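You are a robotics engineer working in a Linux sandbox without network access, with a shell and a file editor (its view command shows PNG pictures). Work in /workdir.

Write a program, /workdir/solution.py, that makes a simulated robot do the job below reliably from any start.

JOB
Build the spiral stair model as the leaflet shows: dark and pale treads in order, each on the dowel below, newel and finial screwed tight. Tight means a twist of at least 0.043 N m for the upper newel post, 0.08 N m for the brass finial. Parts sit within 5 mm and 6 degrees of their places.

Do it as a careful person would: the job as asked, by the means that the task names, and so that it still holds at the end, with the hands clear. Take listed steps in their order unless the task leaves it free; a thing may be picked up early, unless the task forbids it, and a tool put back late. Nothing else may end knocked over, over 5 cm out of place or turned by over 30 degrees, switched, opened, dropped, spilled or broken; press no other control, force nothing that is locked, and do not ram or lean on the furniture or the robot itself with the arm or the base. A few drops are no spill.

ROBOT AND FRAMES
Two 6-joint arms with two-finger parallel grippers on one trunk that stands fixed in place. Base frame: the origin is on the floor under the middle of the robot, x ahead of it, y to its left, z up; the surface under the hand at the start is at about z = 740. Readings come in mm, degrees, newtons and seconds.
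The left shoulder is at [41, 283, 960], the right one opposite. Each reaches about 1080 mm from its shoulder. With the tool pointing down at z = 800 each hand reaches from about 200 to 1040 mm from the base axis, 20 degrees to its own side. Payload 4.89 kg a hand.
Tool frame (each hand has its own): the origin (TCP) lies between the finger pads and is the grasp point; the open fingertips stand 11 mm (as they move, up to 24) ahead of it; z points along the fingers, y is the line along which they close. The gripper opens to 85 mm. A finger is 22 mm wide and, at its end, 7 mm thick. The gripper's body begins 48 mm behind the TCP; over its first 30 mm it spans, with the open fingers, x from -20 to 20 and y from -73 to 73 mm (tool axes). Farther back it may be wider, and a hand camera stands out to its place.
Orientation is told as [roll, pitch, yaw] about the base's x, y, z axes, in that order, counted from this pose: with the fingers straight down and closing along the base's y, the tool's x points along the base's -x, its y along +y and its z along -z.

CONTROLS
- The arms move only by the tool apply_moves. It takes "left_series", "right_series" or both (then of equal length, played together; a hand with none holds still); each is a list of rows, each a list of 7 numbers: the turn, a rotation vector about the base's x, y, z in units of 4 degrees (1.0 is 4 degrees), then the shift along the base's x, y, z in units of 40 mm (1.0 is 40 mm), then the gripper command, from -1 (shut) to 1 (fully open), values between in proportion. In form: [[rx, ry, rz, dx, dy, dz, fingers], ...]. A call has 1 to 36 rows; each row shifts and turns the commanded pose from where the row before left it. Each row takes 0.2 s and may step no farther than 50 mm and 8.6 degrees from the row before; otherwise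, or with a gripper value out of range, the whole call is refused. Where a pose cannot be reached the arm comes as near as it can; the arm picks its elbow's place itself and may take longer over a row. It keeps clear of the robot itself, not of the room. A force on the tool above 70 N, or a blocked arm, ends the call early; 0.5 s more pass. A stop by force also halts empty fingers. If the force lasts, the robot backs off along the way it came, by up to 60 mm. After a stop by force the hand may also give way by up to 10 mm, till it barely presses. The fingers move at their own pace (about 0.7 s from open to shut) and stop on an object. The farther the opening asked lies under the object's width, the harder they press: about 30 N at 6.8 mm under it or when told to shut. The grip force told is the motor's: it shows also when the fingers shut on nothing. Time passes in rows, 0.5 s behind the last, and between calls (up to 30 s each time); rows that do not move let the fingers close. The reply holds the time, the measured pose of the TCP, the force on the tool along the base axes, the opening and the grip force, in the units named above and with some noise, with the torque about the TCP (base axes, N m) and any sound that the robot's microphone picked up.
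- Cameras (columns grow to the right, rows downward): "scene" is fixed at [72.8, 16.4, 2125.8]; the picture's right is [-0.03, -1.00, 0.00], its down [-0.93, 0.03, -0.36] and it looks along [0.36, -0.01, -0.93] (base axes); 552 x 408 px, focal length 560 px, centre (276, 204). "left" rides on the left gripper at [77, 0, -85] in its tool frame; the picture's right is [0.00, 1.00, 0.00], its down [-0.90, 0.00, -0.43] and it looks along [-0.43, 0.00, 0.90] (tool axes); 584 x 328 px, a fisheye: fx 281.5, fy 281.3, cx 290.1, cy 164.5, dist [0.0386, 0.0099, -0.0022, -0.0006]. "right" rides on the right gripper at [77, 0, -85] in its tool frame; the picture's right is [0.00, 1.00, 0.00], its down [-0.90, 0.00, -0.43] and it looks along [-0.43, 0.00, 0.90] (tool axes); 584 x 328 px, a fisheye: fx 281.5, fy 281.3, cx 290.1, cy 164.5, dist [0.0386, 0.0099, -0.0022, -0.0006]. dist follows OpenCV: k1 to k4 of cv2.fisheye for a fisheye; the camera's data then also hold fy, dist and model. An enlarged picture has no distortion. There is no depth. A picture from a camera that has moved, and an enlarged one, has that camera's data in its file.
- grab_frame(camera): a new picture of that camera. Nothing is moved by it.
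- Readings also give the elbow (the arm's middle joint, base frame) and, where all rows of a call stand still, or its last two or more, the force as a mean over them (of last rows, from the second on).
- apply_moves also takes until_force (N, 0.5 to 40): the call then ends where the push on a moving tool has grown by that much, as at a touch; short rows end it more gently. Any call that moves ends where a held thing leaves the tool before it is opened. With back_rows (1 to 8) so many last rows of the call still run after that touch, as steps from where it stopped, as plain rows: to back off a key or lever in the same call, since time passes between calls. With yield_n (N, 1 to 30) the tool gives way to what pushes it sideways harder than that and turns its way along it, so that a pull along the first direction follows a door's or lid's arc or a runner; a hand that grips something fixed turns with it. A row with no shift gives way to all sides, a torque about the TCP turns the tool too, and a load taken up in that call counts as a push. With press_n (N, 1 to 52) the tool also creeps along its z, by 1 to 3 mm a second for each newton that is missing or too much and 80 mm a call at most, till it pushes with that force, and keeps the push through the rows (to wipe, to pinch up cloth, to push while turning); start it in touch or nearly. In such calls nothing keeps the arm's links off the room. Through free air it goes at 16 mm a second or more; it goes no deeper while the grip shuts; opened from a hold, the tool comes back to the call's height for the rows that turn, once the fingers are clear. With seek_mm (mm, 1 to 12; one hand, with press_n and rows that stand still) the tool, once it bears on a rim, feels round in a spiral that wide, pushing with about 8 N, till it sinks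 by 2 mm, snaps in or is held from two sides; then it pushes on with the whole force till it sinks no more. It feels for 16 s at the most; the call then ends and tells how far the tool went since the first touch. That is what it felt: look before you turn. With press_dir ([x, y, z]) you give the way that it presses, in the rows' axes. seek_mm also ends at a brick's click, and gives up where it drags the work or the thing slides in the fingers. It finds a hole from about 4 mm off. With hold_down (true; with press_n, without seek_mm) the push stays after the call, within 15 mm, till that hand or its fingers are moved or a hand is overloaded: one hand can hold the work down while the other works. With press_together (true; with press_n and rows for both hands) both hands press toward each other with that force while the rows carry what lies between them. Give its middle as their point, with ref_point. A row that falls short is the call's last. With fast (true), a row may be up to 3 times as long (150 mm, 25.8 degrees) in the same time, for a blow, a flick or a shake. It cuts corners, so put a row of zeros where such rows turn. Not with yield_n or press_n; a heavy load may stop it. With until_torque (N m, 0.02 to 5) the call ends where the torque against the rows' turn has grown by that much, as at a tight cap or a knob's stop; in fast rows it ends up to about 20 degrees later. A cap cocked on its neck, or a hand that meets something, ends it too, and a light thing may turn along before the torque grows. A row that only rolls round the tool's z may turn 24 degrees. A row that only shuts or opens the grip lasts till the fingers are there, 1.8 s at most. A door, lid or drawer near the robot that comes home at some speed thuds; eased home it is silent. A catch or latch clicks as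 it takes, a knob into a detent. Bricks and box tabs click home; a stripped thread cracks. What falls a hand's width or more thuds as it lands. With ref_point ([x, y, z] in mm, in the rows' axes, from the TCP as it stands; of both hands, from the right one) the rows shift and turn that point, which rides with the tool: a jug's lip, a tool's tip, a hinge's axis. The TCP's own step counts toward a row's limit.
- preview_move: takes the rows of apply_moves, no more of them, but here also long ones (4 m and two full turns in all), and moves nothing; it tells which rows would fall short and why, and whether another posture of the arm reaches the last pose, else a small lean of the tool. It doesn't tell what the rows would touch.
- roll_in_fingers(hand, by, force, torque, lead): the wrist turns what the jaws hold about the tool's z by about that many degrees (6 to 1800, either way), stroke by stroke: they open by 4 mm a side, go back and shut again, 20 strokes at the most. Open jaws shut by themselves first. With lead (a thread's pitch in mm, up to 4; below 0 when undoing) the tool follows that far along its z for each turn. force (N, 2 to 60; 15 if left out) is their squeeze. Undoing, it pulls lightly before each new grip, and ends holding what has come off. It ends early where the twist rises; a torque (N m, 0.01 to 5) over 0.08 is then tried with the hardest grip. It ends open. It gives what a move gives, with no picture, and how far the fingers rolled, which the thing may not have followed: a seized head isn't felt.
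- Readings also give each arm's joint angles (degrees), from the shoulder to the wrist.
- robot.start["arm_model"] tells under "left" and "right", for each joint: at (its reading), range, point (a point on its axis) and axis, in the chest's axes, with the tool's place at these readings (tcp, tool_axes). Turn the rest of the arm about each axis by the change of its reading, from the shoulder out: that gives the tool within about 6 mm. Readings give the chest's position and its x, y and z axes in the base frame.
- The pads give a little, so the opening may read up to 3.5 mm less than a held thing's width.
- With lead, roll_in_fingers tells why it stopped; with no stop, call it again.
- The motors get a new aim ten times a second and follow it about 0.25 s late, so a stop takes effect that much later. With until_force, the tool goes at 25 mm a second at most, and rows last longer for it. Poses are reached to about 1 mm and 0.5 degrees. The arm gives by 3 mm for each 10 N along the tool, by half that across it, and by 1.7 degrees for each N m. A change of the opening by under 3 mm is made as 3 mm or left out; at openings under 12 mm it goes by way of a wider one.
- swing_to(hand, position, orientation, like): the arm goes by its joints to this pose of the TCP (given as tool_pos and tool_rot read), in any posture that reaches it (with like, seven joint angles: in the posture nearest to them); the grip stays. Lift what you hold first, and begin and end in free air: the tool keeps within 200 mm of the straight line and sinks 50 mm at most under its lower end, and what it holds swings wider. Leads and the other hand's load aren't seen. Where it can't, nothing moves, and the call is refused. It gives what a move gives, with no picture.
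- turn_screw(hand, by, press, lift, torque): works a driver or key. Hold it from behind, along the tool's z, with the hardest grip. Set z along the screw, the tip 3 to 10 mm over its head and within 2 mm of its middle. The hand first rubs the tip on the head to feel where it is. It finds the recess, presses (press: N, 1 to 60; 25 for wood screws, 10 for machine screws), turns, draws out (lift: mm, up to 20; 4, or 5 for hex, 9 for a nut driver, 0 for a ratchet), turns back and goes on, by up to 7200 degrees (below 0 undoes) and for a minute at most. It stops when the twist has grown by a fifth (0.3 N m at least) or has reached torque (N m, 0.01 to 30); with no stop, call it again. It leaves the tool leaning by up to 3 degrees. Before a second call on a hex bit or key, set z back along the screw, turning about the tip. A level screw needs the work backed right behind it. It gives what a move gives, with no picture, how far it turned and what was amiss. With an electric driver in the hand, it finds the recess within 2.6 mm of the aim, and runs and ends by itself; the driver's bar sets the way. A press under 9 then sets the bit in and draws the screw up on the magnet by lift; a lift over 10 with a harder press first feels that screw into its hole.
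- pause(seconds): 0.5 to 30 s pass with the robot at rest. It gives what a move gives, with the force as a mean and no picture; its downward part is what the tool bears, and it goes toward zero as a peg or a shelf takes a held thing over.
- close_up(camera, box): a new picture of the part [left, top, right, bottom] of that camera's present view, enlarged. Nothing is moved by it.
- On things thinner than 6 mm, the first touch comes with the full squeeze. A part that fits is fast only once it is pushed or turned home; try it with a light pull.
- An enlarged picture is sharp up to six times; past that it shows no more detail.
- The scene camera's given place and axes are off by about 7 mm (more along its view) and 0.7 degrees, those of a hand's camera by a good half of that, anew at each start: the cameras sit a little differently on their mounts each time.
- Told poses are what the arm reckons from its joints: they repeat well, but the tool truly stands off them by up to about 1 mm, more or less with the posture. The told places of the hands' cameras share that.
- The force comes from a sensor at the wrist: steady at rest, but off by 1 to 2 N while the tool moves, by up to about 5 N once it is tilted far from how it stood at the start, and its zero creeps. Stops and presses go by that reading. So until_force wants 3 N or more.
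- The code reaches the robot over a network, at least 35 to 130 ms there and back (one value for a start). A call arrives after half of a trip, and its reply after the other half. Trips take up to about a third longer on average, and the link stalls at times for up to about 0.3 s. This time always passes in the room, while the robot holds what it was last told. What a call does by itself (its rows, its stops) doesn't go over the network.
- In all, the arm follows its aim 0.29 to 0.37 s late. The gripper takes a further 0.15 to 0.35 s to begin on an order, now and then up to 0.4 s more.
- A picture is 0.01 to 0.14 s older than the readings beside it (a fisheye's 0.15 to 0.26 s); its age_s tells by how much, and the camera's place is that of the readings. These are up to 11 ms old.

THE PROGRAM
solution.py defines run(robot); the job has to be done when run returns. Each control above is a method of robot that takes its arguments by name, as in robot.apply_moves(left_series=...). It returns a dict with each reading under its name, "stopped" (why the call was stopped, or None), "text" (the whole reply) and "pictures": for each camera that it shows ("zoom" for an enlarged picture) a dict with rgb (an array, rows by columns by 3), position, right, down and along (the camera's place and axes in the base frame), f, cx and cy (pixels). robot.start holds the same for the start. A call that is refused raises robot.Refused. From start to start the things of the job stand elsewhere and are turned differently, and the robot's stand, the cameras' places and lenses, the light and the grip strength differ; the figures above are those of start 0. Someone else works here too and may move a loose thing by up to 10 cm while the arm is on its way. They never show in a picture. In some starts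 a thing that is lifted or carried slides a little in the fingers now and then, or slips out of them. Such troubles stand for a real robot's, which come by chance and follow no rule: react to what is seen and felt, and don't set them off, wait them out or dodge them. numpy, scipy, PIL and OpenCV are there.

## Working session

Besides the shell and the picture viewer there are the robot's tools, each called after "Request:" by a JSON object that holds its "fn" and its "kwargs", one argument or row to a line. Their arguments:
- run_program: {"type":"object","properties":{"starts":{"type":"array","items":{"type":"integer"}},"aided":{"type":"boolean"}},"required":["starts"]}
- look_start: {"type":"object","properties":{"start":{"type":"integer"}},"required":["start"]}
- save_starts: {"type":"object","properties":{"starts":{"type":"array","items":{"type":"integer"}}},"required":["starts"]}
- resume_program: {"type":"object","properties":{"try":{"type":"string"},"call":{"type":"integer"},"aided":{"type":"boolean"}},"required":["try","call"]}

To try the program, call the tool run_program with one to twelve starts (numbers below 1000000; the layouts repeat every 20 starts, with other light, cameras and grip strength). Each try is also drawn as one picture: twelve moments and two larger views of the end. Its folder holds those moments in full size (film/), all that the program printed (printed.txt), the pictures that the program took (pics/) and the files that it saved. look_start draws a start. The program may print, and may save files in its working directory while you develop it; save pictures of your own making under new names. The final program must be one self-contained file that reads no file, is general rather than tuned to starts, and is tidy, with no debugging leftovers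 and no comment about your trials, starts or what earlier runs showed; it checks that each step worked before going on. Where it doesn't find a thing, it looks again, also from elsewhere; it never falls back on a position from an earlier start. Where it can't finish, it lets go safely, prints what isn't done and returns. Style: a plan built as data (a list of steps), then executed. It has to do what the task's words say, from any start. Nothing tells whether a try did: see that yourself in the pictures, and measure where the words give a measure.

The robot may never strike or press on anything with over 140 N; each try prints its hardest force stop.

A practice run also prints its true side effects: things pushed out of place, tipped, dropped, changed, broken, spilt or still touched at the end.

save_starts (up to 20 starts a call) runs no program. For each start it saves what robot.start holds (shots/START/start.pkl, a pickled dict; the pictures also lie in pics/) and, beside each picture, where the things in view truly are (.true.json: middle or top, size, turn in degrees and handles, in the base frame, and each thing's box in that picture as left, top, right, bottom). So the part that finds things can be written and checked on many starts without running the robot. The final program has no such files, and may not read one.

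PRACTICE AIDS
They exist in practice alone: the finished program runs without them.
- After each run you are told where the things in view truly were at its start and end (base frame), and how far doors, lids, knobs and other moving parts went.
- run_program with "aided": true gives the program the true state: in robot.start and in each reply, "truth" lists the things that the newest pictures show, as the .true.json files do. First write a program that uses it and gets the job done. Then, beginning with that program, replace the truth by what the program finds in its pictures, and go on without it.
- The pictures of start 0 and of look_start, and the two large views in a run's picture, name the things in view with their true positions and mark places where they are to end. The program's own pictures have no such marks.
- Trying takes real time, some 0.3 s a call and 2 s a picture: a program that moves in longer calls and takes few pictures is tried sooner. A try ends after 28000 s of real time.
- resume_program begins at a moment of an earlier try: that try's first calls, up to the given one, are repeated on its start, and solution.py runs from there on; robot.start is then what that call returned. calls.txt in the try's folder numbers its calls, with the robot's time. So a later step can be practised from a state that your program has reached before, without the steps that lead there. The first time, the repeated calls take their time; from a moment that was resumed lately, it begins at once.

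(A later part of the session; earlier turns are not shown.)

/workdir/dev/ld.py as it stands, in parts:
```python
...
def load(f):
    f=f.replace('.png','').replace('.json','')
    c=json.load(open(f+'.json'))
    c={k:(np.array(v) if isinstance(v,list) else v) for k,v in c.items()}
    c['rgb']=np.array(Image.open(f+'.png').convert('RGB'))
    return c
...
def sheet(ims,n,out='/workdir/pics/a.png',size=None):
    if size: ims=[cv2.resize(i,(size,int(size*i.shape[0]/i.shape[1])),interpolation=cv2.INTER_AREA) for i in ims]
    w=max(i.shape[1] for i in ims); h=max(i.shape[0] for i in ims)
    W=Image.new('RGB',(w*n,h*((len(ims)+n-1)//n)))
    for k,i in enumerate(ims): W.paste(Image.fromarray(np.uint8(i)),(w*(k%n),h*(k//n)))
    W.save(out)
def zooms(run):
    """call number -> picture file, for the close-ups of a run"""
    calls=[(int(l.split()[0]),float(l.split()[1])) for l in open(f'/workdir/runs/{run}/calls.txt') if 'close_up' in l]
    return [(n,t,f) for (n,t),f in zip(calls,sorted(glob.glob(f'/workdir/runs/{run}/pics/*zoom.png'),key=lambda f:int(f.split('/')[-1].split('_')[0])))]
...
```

Request:
{"fn": "run_program", "kwargs": {
  "starts": [162,163,164,165,166,167,168,169,170,171,172,173]
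}}

```text
start 162: the program ran to its end; ended at 2010 s after 842 calls; force stops 0; side effects: none; picture: runs/030_start162/film.png
truly, at the start (base frame, mm): stair model plinth middle [559.0, 102.0, 810.0], turned -85.0 degrees; dark stair tread middle [578.0, 459.0, 751.0], turned 171.0 degrees; pale stair tread middle [414.0, 294.0, 751.0], turned -152.0 degrees; pale stair tread middle [615.0, -83.0, 751.0], turned -90.0 degrees; pale stair tread middle [717.0, 478.0, 751.0], turned 6.0 degrees; dark stair tread middle [456.0, -314.0, 751.0], turned 106.0 degrees; pale stair tread middle [550.0, 266.0, 751.0], turned 161.0 degrees; pale stair tread middle [771.0, -306.0, 751.0], turned -59.0 degrees; pale stair tread middle [898.0, 65.0, 751.0], turned -122.0 degrees; dark stair tread middle [444.0, -69.0, 751.0], turned 3.0 degrees; pale stair tread middle [866.0, -182.0, 751.0], turned -80.0 degrees; pale stair tread middle [434.0, 426.0, 751.0], turned -87.0 degrees; pale stair tread middle [663.0, -273.0, 751.0], turned -77.0 degrees; stair landing middle [746.0, 193.0, 769.0], turned 68.0 degrees; brass collar middle [693.0, -39.0, 746.0], turned -155.0 degrees; upper newel post middle [770.0, -50.0, 807.0], turned -90.0 degrees
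truly, at the end (base frame, mm): stair model plinth middle [559.0, 102.0, 810.0], turned -85.0 degrees; dark stair tread middle [567.0, 65.0, 839.0], turned -77.0 degrees; pale stair tread middle [551.0, 65.0, 823.0], turned -101.0 degrees; pale stair tread middle [537.0, 71.0, 807.0], turned -126.0 degrees; pale stair tread middle [588.0, 127.0, 918.0], turned 41.0 degrees; dark stair tread middle [595.0, 113.0, 902.0], turned 17.0 degrees; pale stair tread middle [526.0, 83.0, 791.0], turned -150.0 degrees; pale stair tread middle [560.0, 140.0, 950.0], turned 89.0 degrees; pale stair tread middle [581.0, 72.0, 855.0], turned -54.0 degrees; dark stair tread middle [521.0, 99.0, 775.0], turned -175.0 degrees; pale stair tread middle [575.0, 137.0, 934.0], turned 65.0 degrees; pale stair tread middle [592.0, 83.0, 871.0], turned -31.0 degrees; pale stair tread middle [597.0, 98.0, 886.0], turned -7.0 degrees; stair landing middle [530.0, 145.0, 983.0], turned 112.0 degrees; brass collar middle [559.0, 102.0, 978.0], turned 112.0 degrees; brass finial middle [559.0, 102.0, 1004.0], turned -23.0 degrees
the pale part slipped out; looking again
the pale part slipped out; looking again
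the collar part slipped out; looking again
the finial part slipped out; looking again
the finial part slipped out; looking again
The stair is built and screwed tight.

start 163: the program ran to its end; ended at 1514 s after 594 calls; force stops 0; side effects: none; picture: runs/030_start163/film.png
truly, at the start (base frame, mm): stair model plinth middle [607.0, -3.0, 810.0], turned -92.0 degrees; dark stair tread middle [373.0, 227.0, 751.0], turned 60.0 degrees; pale stair tread middle [424.0, 111.0, 751.0], turned 1.0 degrees; pale stair tread middle [639.0, -200.0, 751.0], turned -81.0 degrees; pale stair tread middle [683.0, 208.0, 751.0], turned 74.0 degrees; dark stair tread middle [332.0, -284.0, 751.0], turned 83.0 degrees; pale stair tread middle [732.0, 376.0, 751.0], turned 153.0 degrees; pale stair tread middle [666.0, -365.0, 751.0], turned 168.0 degrees; pale stair tread middle [573.0, 202.0, 751.0], turned 93.0 degrees; dark stair tread middle [430.0, -27.0, 751.0], turned -8.0 degrees; pale stair tread middle [857.0, -60.0, 751.0], turned 176.0 degrees; pale stair tread middle [441.0, 365.0, 751.0], turned -21.0 degrees; pale stair tread middle [498.0, -411.0, 751.0], turned 100.0 degrees; stair landing middle [768.0, 137.0, 769.0], turned 84.0 degrees; brass collar middle [809.0, -258.0, 746.0], turned -4.0 degrees; upper newel post middle [770.0, -150.0, 807.0], turned -90.0 degrees
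truly, at the end (base frame, mm): stair model plinth middle [607.0, -3.0, 810.0], turned -92.0 degrees; dark stair tread middle [611.0, -41.0, 839.0], turned -84.0 degrees; pale stair tread middle [595.0, -39.0, 823.0], turned -109.0 degrees; pale stair tread middle [572.0, -18.0, 791.0], turned -158.0 degrees; pale stair tread middle [625.0, -37.0, 855.0], turned -61.0 degrees; dark stair tread middle [645.0, 3.0, 902.0], turned 10.0 degrees; pale stair tread middle [639.0, 18.0, 918.0], turned 34.0 degrees; pale stair tread middle [637.0, -26.0, 871.0], turned -37.0 degrees; pale stair tread middle [581.0, -31.0, 807.0], turned -133.0 degrees; dark stair tread middle [569.0, -2.0, 775.0], turned 177.0 degrees; pale stair tread middle [627.0, 29.0, 934.0], turned 58.0 degrees; pale stair tread middle [644.0, -12.0, 886.0], turned -14.0 degrees; pale stair tread middle [613.0, 34.0, 950.0], turned 82.0 degrees; stair landing middle [583.0, 42.0, 983.0], turned 106.0 degrees; brass collar middle [607.0, -3.0, 978.0], turned -132.0 degrees; upper newel post middle [607.0, -3.0, 934.0], turned -87.0 degrees
the collar part slipped out; looking again
The stair is built and screwed tight.

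start 164: the program ran to its end; ended at 1747 s after 712 calls; force stops 0; side effects: none; picture: runs/030_start164/film.png
truly, at the start (base frame, mm): stair model plinth middle [632.0, -61.0, 810.0], turned -87.0 degrees; dark stair tread middle [420.0, 145.0, 751.0], turned -7.0 degrees; pale stair tread middle [546.0, 143.0, 751.0], turned 61.0 degrees; pale stair tread middle [632.0, -272.0, 751.0], turned 76.0 degrees; pale stair tread middle [727.0, 177.0, 751.0], turned 87.0 degrees; dark stair tread middle [472.0, -321.0, 751.0], turned -18.0 degrees; pale stair tread middle [801.0, 311.0, 751.0], turned -54.0 degrees; pale stair tread middle [655.0, -411.0, 751.0], turned -88.0 degrees; pale stair tread middle [654.0, 169.0, 751.0], turned 95.0 degrees; dark stair tread middle [820.0, -96.0, 751.0], turned 6.0 degrees; pale stair tread middle [723.0, -276.0, 751.0], turned -99.0 degrees; pale stair tread middle [546.0, 251.0, 751.0], turned -176.0 degrees; pale stair tread middle [871.0, -253.0, 751.0], turned -170.0 degrees; stair landing middle [822.0, 86.0, 769.0], turned 84.0 degrees; brass collar middle [706.0, -501.0, 746.0], turned -105.0 degrees; upper newel post middle [820.0, -200.0, 807.0], turned -90.0 degrees
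truly, at the end (base frame, mm): stair model plinth middle [632.0, -61.0, 810.0], turned -87.0 degrees; dark stair tread middle [639.0, -99.0, 839.0], turned -80.0 degrees; pale stair tread middle [608.0, -91.0, 807.0], turned -128.0 degrees; pale stair tread middle [598.0, -78.0, 791.0], turned -153.0 degrees; pale stair tread middle [670.0, -67.0, 886.0], turned -9.0 degrees; dark stair tread middle [669.0, -52.0, 902.0], turned 14.0 degrees; pale stair tread middle [650.0, -28.0, 934.0], turned 62.0 degrees; pale stair tread middle [662.0, -38.0, 918.0], turned 38.0 degrees; pale stair tread middle [653.0, -93.0, 855.0], turned -57.0 degrees; dark stair tread middle [594.0, -63.0, 775.0], turned -178.0 degrees; pale stair tread middle [623.0, -98.0, 823.0], turned -105.0 degrees; pale stair tread middle [664.0, -82.0, 871.0], turned -33.0 degrees; pale stair tread middle [635.0, -23.0, 950.0], turned 86.0 degrees; stair landing middle [605.0, -17.0, 983.0], turned 110.0 degrees; brass collar middle [632.0, -61.0, 978.0], turned 179.0 degrees; upper newel post middle [632.0, -61.0, 934.0], turned -88.0 degrees
the pale part slipped out; looking again
the pale part slipped out; looking again
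the pale part slipped out; looking again
The stair is built and screwed tight.

start 165: the program ran to its end; ended at 1650 s after 765 calls; force stops 0; side effects: none; picture: runs/030_start165/film.png
truly, at the start (base frame, mm): stair model plinth middle [657.0, -44.0, 810.0], turned -89.0 degrees; dark stair tread middle [631.0, 318.0, 751.0], turned 86.0 degrees; pale stair tread middle [443.0, 44.0, 751.0], turned -52.0 degrees; pale stair tread middle [897.0, -273.0, 751.0], turned -32.0 degrees; pale stair tread middle [753.0, 140.0, 751.0], turned 81.0 degrees; dark stair tread middle [751.0, -319.0, 751.0], turned 140.0 degrees; pale stair tread middle [712.0, 300.0, 751.0], turned 66.0 degrees; pale stair tread middle [766.0, -454.0, 751.0], turned 2.0 degrees; pale stair tread middle [657.0, 138.0, 751.0], turned 121.0 degrees; dark stair tread middle [531.0, -207.0, 751.0], turned -17.0 degrees; pale stair tread middle [591.0, -331.0, 751.0], turned -9.0 degrees; pale stair tread middle [447.0, 284.0, 751.0], turned -138.0 degrees; pale stair tread middle [832.0, -93.0, 751.0], turned -179.0 degrees; stair landing middle [825.0, 178.0, 769.0], turned 91.0 degrees; brass collar middle [725.0, -228.0, 746.0], turned 166.0 degrees; upper newel post middle [820.0, -200.0, 807.0], turned -90.0 degrees
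truly, at the end (base frame, mm): stair model plinth middle [657.0, -44.0, 810.0], turned -89.0 degrees; dark stair tread middle [694.0, -36.0, 902.0], turned 13.0 degrees; pale stair tread middle [677.0, -77.0, 854.0], turned -58.0 degrees; pale stair tread middle [694.0, -52.0, 886.0], turned -11.0 degrees; pale stair tread middle [646.0, -81.0, 823.0], turned -106.0 degrees; dark stair tread middle [662.0, -82.0, 839.0], turned -82.0 degrees; pale stair tread middle [688.0, -22.0, 918.0], turned 37.0 degrees; pale stair tread middle [661.0, -6.0, 950.0], turned 84.0 degrees; pale stair tread middle [623.0, -61.0, 791.0], turned -154.0 degrees; dark stair tread middle [619.0, -45.0, 775.0], turned -179.0 degrees; pale stair tread middle [688.0, -66.0, 870.0], turned -35.0 degrees; pale stair tread middle [676.0, -11.0, 934.0], turned 60.0 degrees; pale stair tread middle [632.0, -73.0, 807.0], turned -130.0 degrees; stair landing middle [631.0, 0.0, 983.0], turned 108.0 degrees; brass collar middle [725.0, -228.0, 746.0], turned 166.0 degrees; upper newel post middle [657.0, -44.0, 934.0], turned -90.0 degrees
the landing part does not sit in its place; looking again
the plinth is not where it was; looking again
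the plinth is not where it was; looking again
the plinth is not where it was; looking again
the plinth is not where it was; looking again
the plinth is not where it was; looking again
the plinth is not where it was; looking again
the plinth is not where it was; looking again
Not done: stack (landing), stack (collar), screw (finial), align (stair)

start 166: the program ran to its end; ended at 1640 s after 624 calls; force stops 0; side effects: none; picture: runs/030_start166/film.png
truly, at the start (base frame, mm): stair model plinth middle [651.0, 101.0, 810.0], turned -93.0 degrees; dark stair tread middle [665.0, 428.0, 751.0], turned -100.0 degrees; pale stair tread middle [665.0, 292.0, 751.0], turned -163.0 degrees; pale stair tread middle [660.0, -81.0, 751.0], turned -92.0 degrees; pale stair tread middle [874.0, 67.0, 751.0], turned 1.0 degrees; dark stair tread middle [811.0, -254.0, 751.0], turned 144.0 degrees; pale stair tread middle [767.0, 505.0, 751.0], turned -135.0 degrees; pale stair tread middle [487.0, -5.0, 751.0], turned 87.0 degrees; pale stair tread middle [439.0, 240.0, 751.0], turned -72.0 degrees; dark stair tread middle [587.0, -98.0, 751.0], turned -91.0 degrees; pale stair tread middle [941.0, -119.0, 751.0], turned 169.0 degrees; pale stair tread middle [522.0, 431.0, 751.0], turned -152.0 degrees; pale stair tread middle [619.0, -354.0, 751.0], turned 44.0 degrees; stair landing middle [797.0, 306.0, 769.0], turned 91.0 degrees; brass collar middle [716.0, -57.0, 746.0], turned 16.0 degrees; upper newel post middle [820.0, -50.0, 807.0], turned -90.0 degrees
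truly, at the end (base frame, mm): stair model plinth middle [651.0, 101.0, 810.0], turned -93.0 degrees; dark stair tread middle [653.0, 63.0, 839.0], turned -87.0 degrees; pale stair tread middle [624.0, 74.0, 807.0], turned -135.0 degrees; pale stair tread middle [615.0, 87.0, 791.0], turned -159.0 degrees; pale stair tread middle [668.0, 67.0, 855.0], turned -63.0 degrees; dark stair tread middle [688.0, 106.0, 902.0], turned 8.0 degrees; pale stair tread middle [687.0, 91.0, 886.0], turned -16.0 degrees; pale stair tread middle [637.0, 66.0, 823.0], turned -111.0 degrees; pale stair tread middle [680.0, 77.0, 871.0], turned -40.0 degrees; dark stair tread middle [613.0, 103.0, 775.0], turned 176.0 degrees; pale stair tread middle [657.0, 139.0, 950.0], turned 80.0 degrees; pale stair tread middle [683.0, 121.0, 918.0], turned 32.0 degrees; pale stair tread middle [672.0, 133.0, 934.0], turned 56.0 degrees; stair landing middle [628.0, 147.0, 983.0], turned 104.0 degrees; brass collar middle [651.0, 101.0, 978.0], turned -55.0 degrees; upper newel post middle [651.0, 101.0, 934.0], turned -86.0 degrees
the pale part is not where it was; looking again
The stair is built and screwed tight.

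start 167: the program ran to its end; ended at 1480 s after 580 calls; force stops 0; side effects: none; picture: runs/030_start167/film.png
truly, at the start (base frame, mm): stair model plinth middle [750.0, -108.0, 810.0], turned 6.0 degrees; dark stair tread middle [692.0, 258.0, 751.0], turned 74.0 degrees; pale stair tread middle [558.0, 47.0, 751.0], turned 174.0 degrees; pale stair tread middle [493.0, -398.0, 751.0], turned -80.0 degrees; pale stair tread middle [784.0, 89.0, 751.0], turned 92.0 degrees; dark stair tread middle [574.0, -347.0, 751.0], turned -85.0 degrees; pale stair tread middle [820.0, 297.0, 751.0], turned -32.0 degrees; pale stair tread middle [1011.0, -449.0, 751.0], turned 149.0 degrees; pale stair tread middle [684.0, 72.0, 751.0], turned -68.0 degrees; dark stair tread middle [580.0, -168.0, 751.0], turned -51.0 degrees; pale stair tread middle [818.0, -386.0, 751.0], turned -97.0 degrees; pale stair tread middle [490.0, 171.0, 751.0], turned -102.0 degrees; pale stair tread middle [726.0, -319.0, 751.0], turned 96.0 degrees; stair landing middle [866.0, 98.0, 769.0], turned 94.0 degrees; brass collar middle [604.0, -557.0, 746.0], turned -171.0 degrees; upper newel post middle [870.0, -250.0, 807.0], turned -90.0 degrees
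truly, at the end (base frame, mm): stair model plinth middle [750.0, -108.0, 810.0], turned 5.0 degrees; dark stair tread middle [739.0, -71.0, 902.0], turned 106.0 degrees; pale stair tread middle [781.0, -87.0, 855.0], turned 35.0 degrees; pale stair tread middle [725.0, -79.0, 918.0], turned 131.0 degrees; pale stair tread middle [780.0, -131.0, 807.0], turned -37.0 degrees; dark stair tread middle [787.0, -101.0, 839.0], turned 11.0 degrees; pale stair tread middle [712.0, -108.0, 950.0], turned 180.0 degrees; pale stair tread middle [715.0, -92.0, 934.0], turned 155.0 degrees; pale stair tread middle [769.0, -141.0, 791.0], turned -61.0 degrees; dark stair tread middle [754.0, -146.0, 775.0], turned -85.0 degrees; pale stair tread middle [770.0, -76.0, 871.0], turned 58.0 degrees; pale stair tread middle [755.0, -70.0, 886.0], turned 82.0 degrees; pale stair tread middle [787.0, -116.0, 823.0], turned -13.0 degrees; stair landing middle [708.0, -138.0, 983.0], turned -156.0 degrees; brass collar middle [750.0, -108.0, 978.0], turned 102.0 degrees; upper newel post middle [750.0, -108.0, 934.0], turned -86.0 degrees
The stair is built and screwed tight.

start 168: the program ran to its end; ended at 1726 s after 705 calls; force stops 0; side effects: none; picture: runs/030_start168/film.png
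truly, at the start (base frame, mm): stair model plinth middle [552.0, 9.0, 810.0], turned 177.0 degrees; dark stair tread middle [342.0, 290.0, 751.0], turned 93.0 degrees; pale stair tread middle [706.0, 203.0, 751.0], turned 29.0 degrees; pale stair tread middle [851.0, -80.0, 751.0], turned -91.0 degrees; pale stair tread middle [760.0, 350.0, 751.0], turned 88.0 degrees; dark stair tread middle [356.0, -297.0, 751.0], turned 133.0 degrees; pale stair tread middle [695.0, 358.0, 751.0], turned 96.0 degrees; pale stair tread middle [703.0, -258.0, 751.0], turned 99.0 degrees; pale stair tread middle [536.0, 217.0, 751.0], turned 59.0 degrees; dark stair tread middle [478.0, -198.0, 751.0], turned -96.0 degrees; pale stair tread middle [540.0, -367.0, 751.0], turned -129.0 degrees; pale stair tread middle [531.0, 391.0, 751.0], turned -51.0 degrees; pale stair tread middle [871.0, -370.0, 751.0], turned 76.0 degrees; stair landing middle [753.0, -16.0, 769.0], turned -111.0 degrees; brass collar middle [766.0, -271.0, 746.0], turned -144.0 degrees; upper newel post middle [770.0, -150.0, 807.0], turned -90.0 degrees
truly, at the end (base frame, mm): stair model plinth middle [552.0, 9.0, 810.0], turned 177.0 degrees; dark stair tread middle [514.0, 6.0, 839.0], turned -175.0 degrees; pale stair tread middle [525.0, 35.0, 807.0], turned 136.0 degrees; pale stair tread middle [519.0, -9.0, 855.0], turned -151.0 degrees; pale stair tread middle [585.0, -12.0, 934.0], turned -33.0 degrees; dark stair tread middle [559.0, -29.0, 902.0], turned -80.0 degrees; pale stair tread middle [529.0, -21.0, 871.0], turned -128.0 degrees; pale stair tread middle [516.0, 21.0, 823.0], turned 160.0 degrees; pale stair tread middle [538.0, 44.0, 791.0], turned 112.0 degrees; dark stair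 tread middle [554.0, 47.0, 775.0], turned 87.0 degrees; pale stair tread middle [573.0, -23.0, 918.0], turned -56.0 degrees; pale stair tread middle [543.0, -28.0, 886.0], turned -104.0 degrees; pale stair tread middle [590.0, 3.0, 950.0], turned -8.0 degrees; stair landing middle [598.0, 33.0, 983.0], turned 16.0 degrees; brass collar middle [553.0, 9.0, 978.0], turned 107.0 degrees; upper newel post middle [553.0, 9.0, 934.0], turned -87.0 degrees
the dark part is not where it was; looking again
the dark part is not where it was; looking again
The stair is built and screwed tight.

start 169: the program ran to its end; ended at 1520 s after 598 calls; force stops 0; side effects: none; picture: runs/030_start169/film.png
truly, at the start (base frame, mm): stair model plinth middle [600.0, 8.0, 810.0], turned -87.0 degrees; dark stair tread middle [465.0, 303.0, 751.0], turned 109.0 degrees; pale stair tread middle [609.0, 395.0, 751.0], turned -141.0 degrees; pale stair tread middle [396.0, -32.0, 751.0], turned -70.0 degrees; pale stair tread middle [690.0, 183.0, 751.0], turned 90.0 degrees; dark stair tread middle [488.0, -415.0, 751.0], turned -158.0 degrees; pale stair tread middle [752.0, 364.0, 751.0], turned -132.0 degrees; pale stair tread middle [667.0, -391.0, 751.0], turned 86.0 degrees; pale stair tread middle [615.0, 180.0, 751.0], turned 82.0 degrees; dark stair tread middle [666.0, -189.0, 751.0], turned 69.0 degrees; pale stair tread middle [371.0, 107.0, 751.0], turned 122.0 degrees; pale stair tread middle [621.0, 300.0, 751.0], turned -4.0 degrees; pale stair tread middle [775.0, -327.0, 751.0], turned -12.0 degrees; stair landing middle [762.0, 182.0, 769.0], turned 90.0 degrees; brass collar middle [794.0, 46.0, 746.0], turned 22.0 degrees; upper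 newel post middle [770.0, -150.0, 807.0], turned -90.0 degrees
truly, at the end (base frame, mm): stair model plinth middle [600.0, 9.0, 810.0], turned -87.0 degrees; dark stair tread middle [607.0, -29.0, 839.0], turned -79.0 degrees; pale stair tread middle [629.0, 33.0, 918.0], turned 39.0 degrees; pale stair tread middle [591.0, -28.0, 823.0], turned -104.0 degrees; pale stair tread middle [576.0, -21.0, 807.0], turned -128.0 degrees; dark stair tread middle [637.0, 19.0, 902.0], turned 16.0 degrees; pale stair tread middle [637.0, 3.0, 886.0], turned -8.0 degrees; pale stair tread middle [602.0, 47.0, 950.0], turned 87.0 degrees; pale stair tread middle [566.0, -9.0, 791.0], turned -153.0 degrees; dark stair tread middle [562.0, 7.0, 775.0], turned -177.0 degrees; pale stair tread middle [621.0, -23.0, 855.0], turned -55.0 degrees; pale stair tread middle [632.0, -12.0, 871.0], turned -32.0 degrees; pale stair tread middle [617.0, 43.0, 934.0], turned 63.0 degrees; stair landing middle [572.0, 52.0, 983.0], turned 111.0 degrees; brass collar middle [600.0, 9.0, 978.0], turned -149.0 degrees; upper newel post middle [600.0, 9.0, 934.0], turned -88.0 degrees
the dark part is not where it was; looking again
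The stair is built and screwed tight.

start 170: the program ran to its end; ended at 1436 s after 566 calls; force stops 0; side effects: none; picture: runs/030_start170/film.png
truly, at the start (base frame, mm): stair model plinth middle [582.0, -54.0, 810.0], turned -95.0 degrees; dark stair tread middle [586.0, 343.0, 751.0], turned -91.0 degrees; pale stair tread middle [618.0, 170.0, 751.0], turned -89.0 degrees; pale stair tread middle [797.0, -132.0, 751.0], turned -37.0 degrees; pale stair tread middle [419.0, 141.0, 751.0], turned -90.0 degrees; dark stair tread middle [532.0, -273.0, 751.0], turned -92.0 degrees; pale stair tread middle [740.0, 233.0, 751.0], turned -11.0 degrees; pale stair tread middle [653.0, -230.0, 751.0], turned -47.0 degrees; pale stair tread middle [687.0, 343.0, 751.0], turned 3.0 degrees; dark stair tread middle [434.0, -266.0, 751.0], turned 66.0 degrees; pale stair tread middle [911.0, -332.0, 751.0], turned 94.0 degrees; pale stair tread middle [448.0, 325.0, 751.0], turned -27.0 degrees; pale stair tread middle [654.0, -416.0, 751.0], turned -76.0 degrees; stair landing middle [759.0, 99.0, 769.0], turned 102.0 degrees; brass collar middle [555.0, -493.0, 746.0], turned 101.0 degrees; upper newel post middle [770.0, -200.0, 807.0], turned -90.0 degrees
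truly, at the end (base frame, mm): stair model plinth middle [582.0, -54.0, 810.0], turned -95.0 degrees; dark stair tread middle [620.0, -49.0, 902.0], turned 8.0 degrees; pale stair tread middle [555.0, -80.0, 807.0], turned -136.0 degrees; pale stair tread middle [568.0, -89.0, 823.0], turned -111.0 degrees; pale stair tread middle [599.0, -88.0, 855.0], turned -63.0 degrees; dark stair tread middle [545.0, -50.0, 775.0], turned 175.0 degrees; pale stair tread middle [611.0, -78.0, 871.0], turned -40.0 degrees; pale stair tread middle [547.0, -67.0, 791.0], turned -161.0 degrees; pale stair tread middle [604.0, -23.0, 934.0], turned 55.0 degrees; dark stair tread middle [584.0, -92.0, 839.0], turned -87.0 degrees; pale stair tread middle [589.0, -16.0, 950.0], turned 80.0 degrees; pale stair tread middle [615.0, -34.0, 918.0], turned 31.0 degrees; pale stair tread middle [619.0, -65.0, 886.0], turned -16.0 degrees; stair landing middle [560.0, -8.0, 983.0], turned 104.0 degrees; brass collar middle [582.0, -54.0, 978.0], turned 23.0 degrees; upper newel post middle [582.0, -54.0, 934.0], turned -88.0 degrees
The stair is built and screwed tight.

start 171: the program ran to its end; ended at 1539 s after 614 calls; force stops 0; side effects: none; picture: runs/030_start171/film.png
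truly, at the start (base frame, mm): stair model plinth middle [614.0, 59.0, 810.0], turned -87.0 degrees; dark stair tread middle [547.0, 331.0, 751.0], turned 95.0 degrees; pale stair tread middle [423.0, 360.0, 751.0], turned -47.0 degrees; pale stair tread middle [775.0, -197.0, 751.0], turned 79.0 degrees; pale stair tread middle [684.0, 234.0, 751.0], turned 76.0 degrees; dark stair tread middle [636.0, -160.0, 751.0], turned 160.0 degrees; pale stair tread middle [666.0, 418.0, 751.0], turned 165.0 degrees; pale stair tread middle [631.0, -268.0, 751.0], turned -89.0 degrees; pale stair tread middle [608.0, 252.0, 751.0], turned 90.0 degrees; dark stair tread middle [422.0, -47.0, 751.0], turned -173.0 degrees; pale stair tread middle [860.0, -65.0, 751.0], turned -100.0 degrees; pale stair tread middle [434.0, 241.0, 751.0], turned -175.0 degrees; pale stair tread middle [548.0, -306.0, 751.0], turned 102.0 degrees; stair landing middle [764.0, 240.0, 769.0], turned 89.0 degrees; brass collar middle [959.0, -240.0, 746.0], turned -180.0 degrees; upper newel post middle [770.0, -100.0, 807.0], turned -90.0 degrees
truly, at the end (base frame, mm): stair model plinth middle [614.0, 59.0, 810.0], turned -87.0 degrees; dark stair tread middle [650.0, 69.0, 902.0], turned 16.0 degrees; pale stair tread middle [643.0, 83.0, 918.0], turned 40.0 degrees; pale stair tread middle [646.0, 39.0, 871.0], turned -31.0 degrees; pale stair tread middle [580.0, 41.0, 791.0], turned -152.0 degrees; dark stair tread middle [576.0, 56.0, 775.0], turned -177.0 degrees; pale stair tread middle [630.0, 93.0, 934.0], turned 64.0 degrees; pale stair tread middle [651.0, 54.0, 886.0], turned -8.0 degrees; pale stair tread middle [590.0, 29.0, 807.0], turned -128.0 degrees; dark stair tread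 middle [621.0, 21.0, 839.0], turned -79.0 degrees; pale stair tread middle [635.0, 27.0, 855.0], turned -55.0 degrees; pale stair tread middle [605.0, 22.0, 823.0], turned -104.0 degrees; pale stair tread middle [615.0, 97.0, 950.0], turned 88.0 degrees; stair landing middle [585.0, 101.0, 983.0], turned 112.0 degrees; brass collar middle [614.0, 59.0, 978.0], turned 172.0 degrees; upper newel post middle [614.0, 59.0, 934.0], turned -87.0 degrees
The stair is built and screwed tight.

start 172: the program ran to its end; ended at 1472 s after 572 calls; force stops 0; side effects: none; picture: runs/030_start172/film.png
truly, at the start (base frame, mm): stair model plinth middle [622.0, -115.0, 810.0], turned -90.0 degrees; dark stair tread middle [626.0, 227.0, 751.0], turned 92.0 degrees; pale stair tread middle [460.0, -1.0, 751.0], turned -99.0 degrees; pale stair tread middle [589.0, -329.0, 751.0], turned -41.0 degrees; pale stair tread middle [798.0, -110.0, 751.0], turned -9.0 degrees; dark stair tread middle [456.0, -387.0, 751.0], turned -92.0 degrees; pale stair tread middle [720.0, 268.0, 751.0], turned -50.0 degrees; pale stair tread middle [658.0, -476.0, 751.0], turned -67.0 degrees; pale stair tread middle [608.0, 43.0, 751.0], turned -177.0 degrees; dark stair tread middle [428.0, -145.0, 751.0], turned -86.0 degrees; pale stair tread middle [759.0, -452.0, 751.0], turned -88.0 degrees; pale stair tread middle [526.0, 269.0, 751.0], turned 117.0 degrees; pale stair tread middle [923.0, -179.0, 751.0], turned 84.0 degrees; stair landing middle [745.0, 91.0, 769.0], turned 93.0 degrees; brass collar middle [538.0, -418.0, 746.0], turned -100.0 degrees; upper newel post middle [770.0, -250.0, 807.0], turned -90.0 degrees
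truly, at the end (base frame, mm): stair model plinth middle [622.0, -115.0, 810.0], turned -90.0 degrees; dark stair tread middle [659.0, -107.0, 902.0], turned 12.0 degrees; pale stair tread middle [611.0, -151.0, 823.0], turned -107.0 degrees; pale stair tread middle [641.0, -148.0, 855.0], turned -59.0 degrees; pale stair tread middle [597.0, -144.0, 807.0], turned -131.0 degrees; dark stair tread middle [627.0, -153.0, 839.0], turned -83.0 degrees; pale stair tread middle [642.0, -82.0, 934.0], turned 59.0 degrees; pale stair tread middle [653.0, -93.0, 918.0], turned 36.0 degrees; pale stair tread middle [588.0, -131.0, 791.0], turned -155.0 degrees; dark stair tread middle [584.0, -115.0, 775.0], turned 180.0 degrees; pale stair tread middle [659.0, -123.0, 886.0], turned -12.0 degrees; pale stair tread middle [626.0, -77.0, 950.0], turned 84.0 degrees; pale stair tread middle [653.0, -137.0, 871.0], turned -36.0 degrees; stair landing middle [597.0, -70.0, 983.0], turned 108.0 degrees; brass collar middle [622.0, -115.0, 978.0], turned -163.0 degrees; upper newel post middle [622.0, -115.0, 934.0], turned -86.0 degrees
The stair is built and screwed tight.

start 173: the program ran to its end; ended at 1800 s after 711 calls; force stops 0; side effects: none; picture: runs/030_start173/film.png
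truly, at the start (base frame, mm): stair model plinth middle [573.0, -3.0, 810.0], turned 95.0 degrees; dark stair tread middle [455.0, 188.0, 751.0], turned 85.0 degrees; pale stair tread middle [593.0, 172.0, 751.0], turned 86.0 degrees; pale stair tread middle [738.0, -222.0, 751.0], turned -94.0 degrees; pale stair tread middle [734.0, -22.0, 751.0], turned 86.0 degrees; dark stair tread middle [581.0, -423.0, 751.0], turned 106.0 degrees; pale stair tread middle [738.0, 435.0, 751.0], turned 108.0 degrees; pale stair tread middle [811.0, 27.0, 751.0], turned -77.0 degrees; pale stair tread middle [726.0, 120.0, 751.0], turned 98.0 degrees; dark stair tread middle [589.0, -195.0, 751.0], turned 120.0 degrees; pale stair tread middle [903.0, -331.0, 751.0], turned -73.0 degrees; pale stair tread middle [532.0, 362.0, 751.0], turned 84.0 degrees; pale stair tread middle [630.0, -300.0, 751.0], turned 4.0 degrees; stair landing middle [777.0, 266.0, 769.0], turned 103.0 degrees; brass collar middle [739.0, -398.0, 746.0], turned 16.0 degrees; upper newel post middle [820.0, -150.0, 807.0], turned -90.0 degrees
truly, at the end (base frame, mm): stair model plinth middle [573.0, -3.0, 810.0], turned 95.0 degrees; dark stair tread middle [565.0, 34.0, 839.0], turned 103.0 degrees; pale stair tread middle [595.0, 28.0, 807.0], turned 54.0 degrees; pale stair tread middle [540.0, 16.0, 871.0], turned 150.0 degrees; pale stair tread middle [606.0, 16.0, 791.0], turned 30.0 degrees; dark stair tread middle [536.0, -15.0, 902.0], turned -162.0 degrees; pale stair tread middle [557.0, -38.0, 934.0], turned -115.0 degrees; pale stair tread middle [550.0, 27.0, 855.0], turned 127.0 degrees; pale stair tread middle [581.0, 34.0, 823.0], turned 78.0 degrees; dark stair tread middle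 [611.0, 0.0, 775.0], turned 5.0 degrees; pale stair tread middle [572.0, -41.0, 950.0], turned -91.0 degrees; pale stair tread middle [544.0, -28.0, 918.0], turned -138.0 degrees; pale stair tread middle [535.0, 1.0, 886.0], turned 174.0 degrees; stair landing middle [603.0, -45.0, 983.0], turned -67.0 degrees; brass collar middle [573.0, -3.0, 978.0], turned 154.0 degrees; upper newel post middle [573.0, -3.0, 934.0], turned -88.0 degrees
the dark part is not where it was; looking again
the pale part slipped out; looking again
the pale part slipped out; looking again
The stair is built and screwed tight.
```

```bash
cd /workdir/runs/030_start165; ls pics | wc -l; ls pics | tail -60 | tr '\n' ' '; grep -n "close_up" calls.txt | tail -5; tail -5 calls.txt | cut -c1-200; cat /workdir/dev/ld.py
```

```text
434
757_zoom.json 757_zoom.png 759_zoom.json 759_zoom.png 761_zoom.json 761_zoom.png 763_zoom.json 763_zoom.png 765_zoom.json 765_zoom.png 767_zoom.json 767_zoom.png 769_zoom.json 769_zoom.png 771_zoom.json 771_zoom.png 774_zoom.json 774_zoom.png 776_zoom.json 776_zoom.png 782_zoom.json 782_zoom.png 784_zoom.json 784_zoom.png 786_zoom.json 786_zoom.png 788_zoom.json 788_zoom.png 790_zoom.json 790_zoom.png 792_zoom.json 792_zoom.png 794_zoom.json 794_zoom.png 796_zoom.json 796_zoom.png 798_zoom.json 798_zoom.png 801_zoom.json 801_zoom.png 803_zoom.json 803_zoom.png 805_zoom.json 805_zoom.png 807_zoom.json 807_zoom.png 809_zoom.json 809_zoom.png 811_zoom.json 811_zoom.png 813_zoom.json 813_zoom.png 815_zoom.json 815_zoom.png 817_zoom.json 817_zoom.png 819_zoom.json 819_zoom.png 822_zoom.json 822_zoom.png 753:753 1622.5 s close_up
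755:755 1625.7 s close_up
757:757 1628.6 s close_up
759:759 1637.8 s close_up
761:761 1640.9 s close_up
761 1640.9 s close_up
762 1642.3 s apply_moves
763 1643.6 s apply_moves
764 1645.5 s apply_moves
765 1649.8 s apply_moves
import json,pickle,numpy as np,sys,glob,cv2
from PIL import Image
sys.path.insert(0,'/workdir/dev')
def load(f):
    f=f.replace('.png','').replace('.json','')
    c=json.load(open(f+'.json'))
    c={k:(np.array(v) if isinstance(v,list) else v) for k,v in c.items()}
    c['rgb']=np.array(Image.open(f+'.png').convert('RGB'))
    return c
def truth(s):
    T={}
    for c in ('scene','left','right'):
        for t in json.load(open(f'/workdir/shots/{s%20}/pics/000_{c}.true.json'))['things']: T[(t['name'],tuple(t['centre']))]=t
    return list(T.values())
def overlay(view,pts,col=(255,0,255),im=None,k=1):
    if im is None: im=cv2.resize(view.rgb.astype(np.uint8),None,fx=k,fy=k,interpolation=cv2.INTER_CUBIC)
    for u in (view.project(pts)+.5)*k-.5:
        if np.all(np.abs(u)<5000): cv2.circle(im,(int(round(u[0]*16)),int(round(u[1]*16))),16,col,-1,cv2.LINE_AA,4)
    return im
def sheet(ims,n,out='/workdir/pics/a.png',size=None):
    if size: ims=[cv2.resize(i,(size,int(size*i.shape[0]/i.shape[1])),interpolation=cv2.INTER_AREA) for i in ims]
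    w=max(i.shape[1] for i in ims); h=max(i.shape[0] for i in ims)
    W=Image.new('RGB',(w*n,h*((len(ims)+n-1)//n)))
    for k,i in enumerate(ims): W.paste(Image.fromarray(np.uint8(i)),(w*(k%n),h*(k//n)))
    W.save(out)
def zooms(run):
    """call number -> picture file, for the close-ups of a run"""
    calls=[(int(l.split()[0]),float(l.split()[1])) for l in open(f'/workdir/runs/{run}/calls.txt') if 'close_up' in l]
    return [(n,t,f) for (n,t),f in zip(calls,sorted(glob.glob(f'/workdir/runs/{run}/pics/*zoom.png'),key=lambda f:int(f.split('/')[-1].split('_')[0])))]
def before(run,t,k=1):
    return [f for n,tt,f in zooms(run) if tt<=t+0.6][-k]
```

View /workdir/runs/030_start165/film.png

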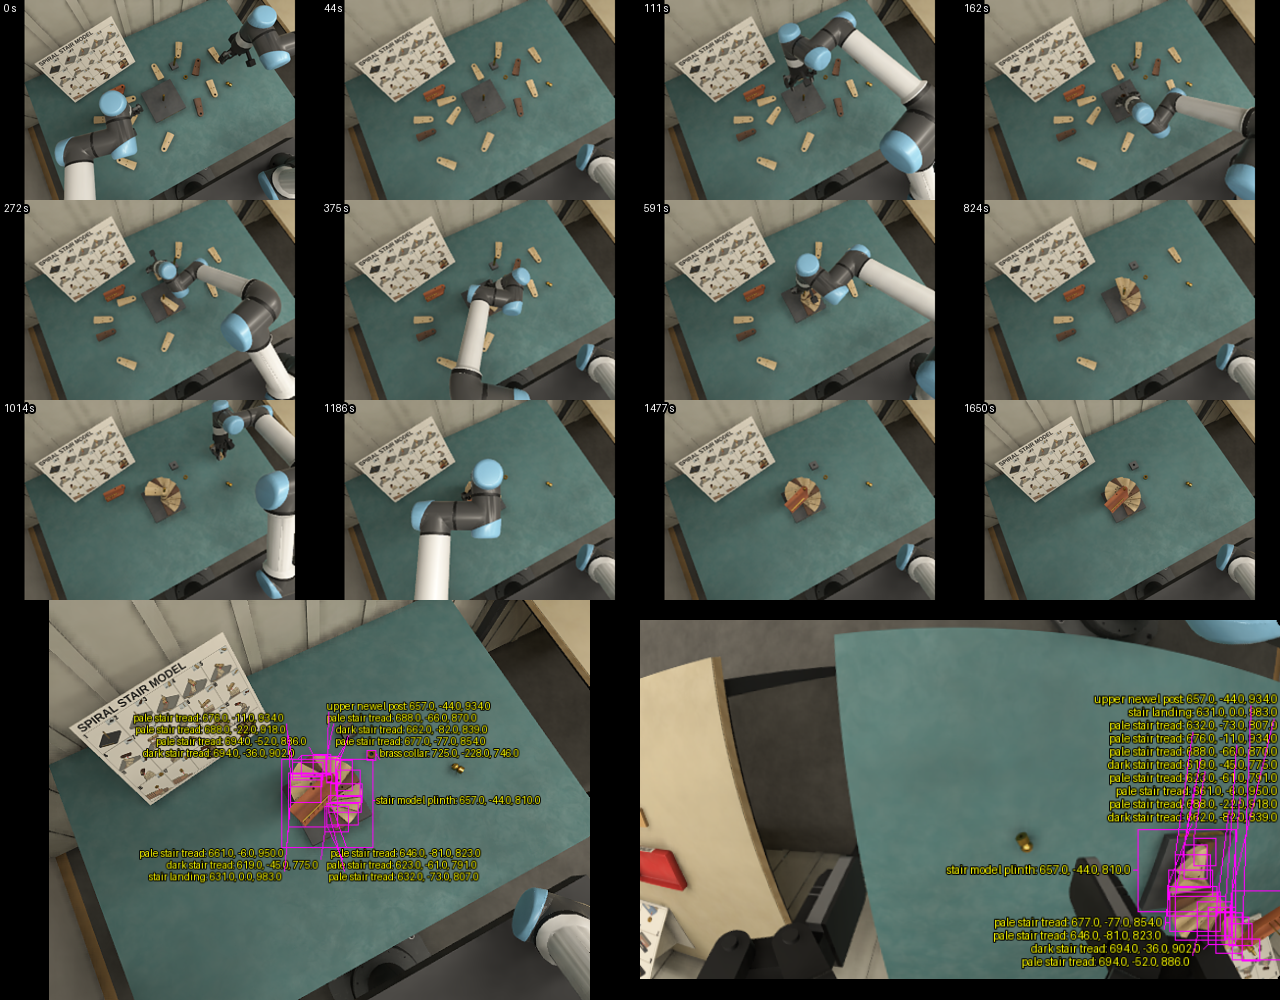

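```bash
cd /workdir/dev; python3 - <<'E'
from ld import *
z=zooms('030_start165')
sel=[(n,t,f) for n,t,f in z if 1150<t<1300]
for s in sel: print(s[0],s[1],s[2].split('/')[-1])
sheet([load(f)['rgb'] for n,t,f in sel[:20]],5,size=300)
E
```

```text
491 1151.7 545_zoom.png
497 1163.5 551_zoom.png
499 1166.5 553_zoom.png
501 1169.5 555_zoom.png
503 1172.4 557_zoom.png
505 1176.3 559_zoom.png
507 1179.6 561_zoom.png
509 1182.5 563_zoom.png
511 1185.8 566_zoom.png
513 1188.9 568_zoom.png
516 1195.5 571_zoom.png
518 1198.5 573_zoom.png
520 1201.5 575_zoom.png
522 1204.3 577_zoom.png
524 1208.3 579_zoom.png
526 1211.3 581_zoom.png
528 1214.3 583_zoom.png
530 1217.6 585_zoom.png
532 1220.6 587_zoom.png
534 1230.2 589_zoom.png
536 1233.5 591_zoom.png
542 1244.4 597_zoom.png
544 1247.5 599_zoom.png
546 1250.4 602_zoom.png
548 1253.3 604_zoom.png
550 1257.2 606_zoom.png
552 1260.5 608_zoom.png
554 1263.5 610_zoom.png
556 1266.7 612_zoom.png
558 1269.7 614_zoom.png
561 1276.0 617_zoom.png
563 1279.1 619_zoom.png
565 1282.0 621_zoom.png
567 1284.9 623_zoom.png
569 1288.8 625_zoom.png
571 1292.0 627_zoom.png
573 1295.0 629_zoom.png
575 1298.2 631_zoom.png
```

View /workdir/pics/a.png

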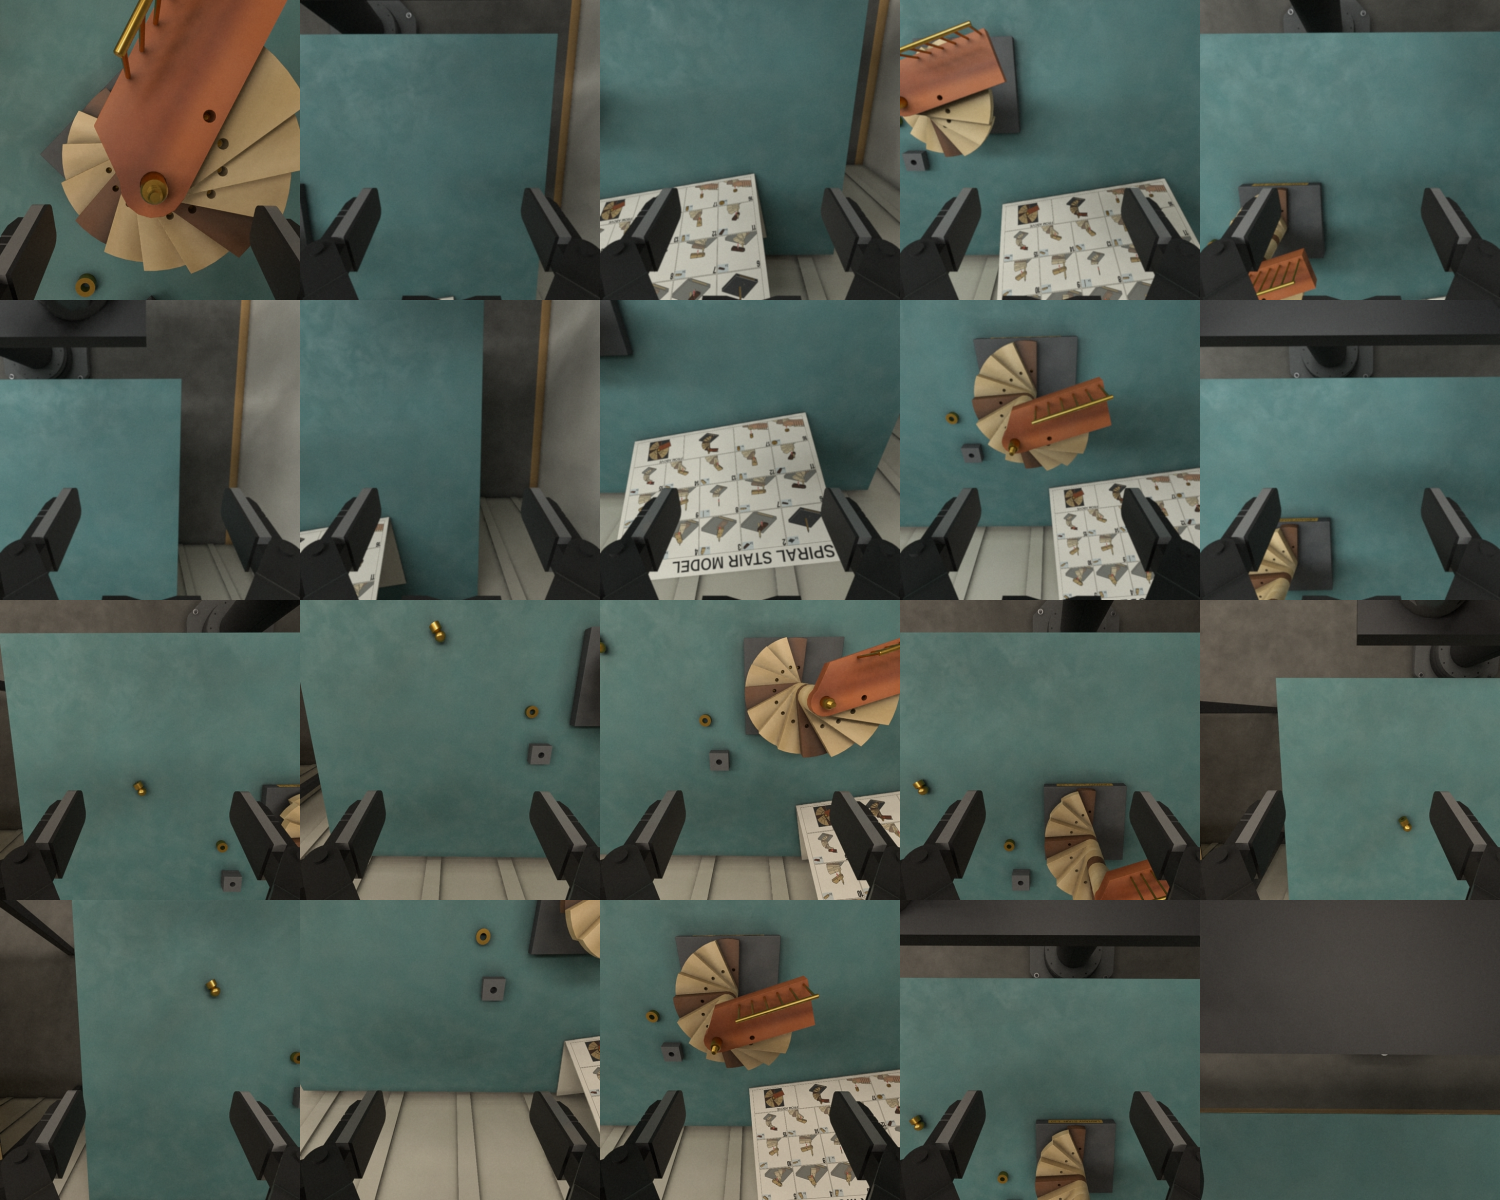

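```bash
cd /workdir/dev; python3 - <<'E'
from ld import *
z=zooms('030_start165')
sel=[(n,t,f) for n,t,f in z if 1040<t<1153]
for s in sel: print(s[0],s[1],s[2].split('/')[-1],end='; ')
sheet([load(f)['rgb'] for n,t,f in sel[-16:]],4,size=330)
E
sed -n 455,496p ../runs/030_start165/calls.txt | tr '\n' ';'
```

```text
440 1041.9 492_zoom.png; 444 1054.2 496_zoom.png; 450 1068.2 503_zoom.png; 451 1068.3 504_zoom.png; 463 1090.4 516_zoom.png; 469 1102.1 522_zoom.png; 471 1105.1 524_zoom.png; 473 1108.1 526_zoom.png; 475 1110.9 528_zoom.png; 479 1119.0 532_zoom.png; 481 1122.0 534_zoom.png; 483 1124.9 537_zoom.png; 485 1127.7 539_zoom.png; 488 1140.7 542_zoom.png; 491 1151.7 545_zoom.png; 455 1076.2 s apply_moves;456 1078.5 s apply_moves;457 1080.9 s apply_moves;458 1083.0 s apply_moves;459 1084.7 s apply_moves;460 1085.9 s apply_moves;461 1088.4 s apply_moves;462 1090.4 s apply_moves;463 1090.4 s close_up;464 1091.8 s apply_moves;465 1093.3 s apply_moves;466 1094.7 s apply_moves;467 1100.3 s apply_moves;468 1102.1 s apply_moves;469 1102.1 s close_up;470 1105.1 s apply_moves;471 1105.1 s close_up;472 1108.0 s apply_moves;473 1108.1 s close_up;474 1110.9 s apply_moves;475 1110.9 s close_up;476 1114.6 s apply_moves;477 1117.0 s apply_moves;478 1118.9 s apply_moves;479 1119.0 s close_up;480 1121.9 s apply_moves;481 1122.0 s close_up;482 1124.9 s apply_moves;483 1124.9 s close_up;484 1127.7 s apply_moves;485 1127.7 s close_up;486 1136.0 s apply_moves;487 1140.7 s apply_moves;488 1140.7 s close_up;489 1146.3 s apply_moves;490 1151.7 s apply_moves;491 1151.7 s close_up;492 1153.3 s apply_moves;493 1154.6 s apply_moves;494 1156.6 s apply_moves;495 1161.0 s apply_moves;496 1163.5 s apply_moves;
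```

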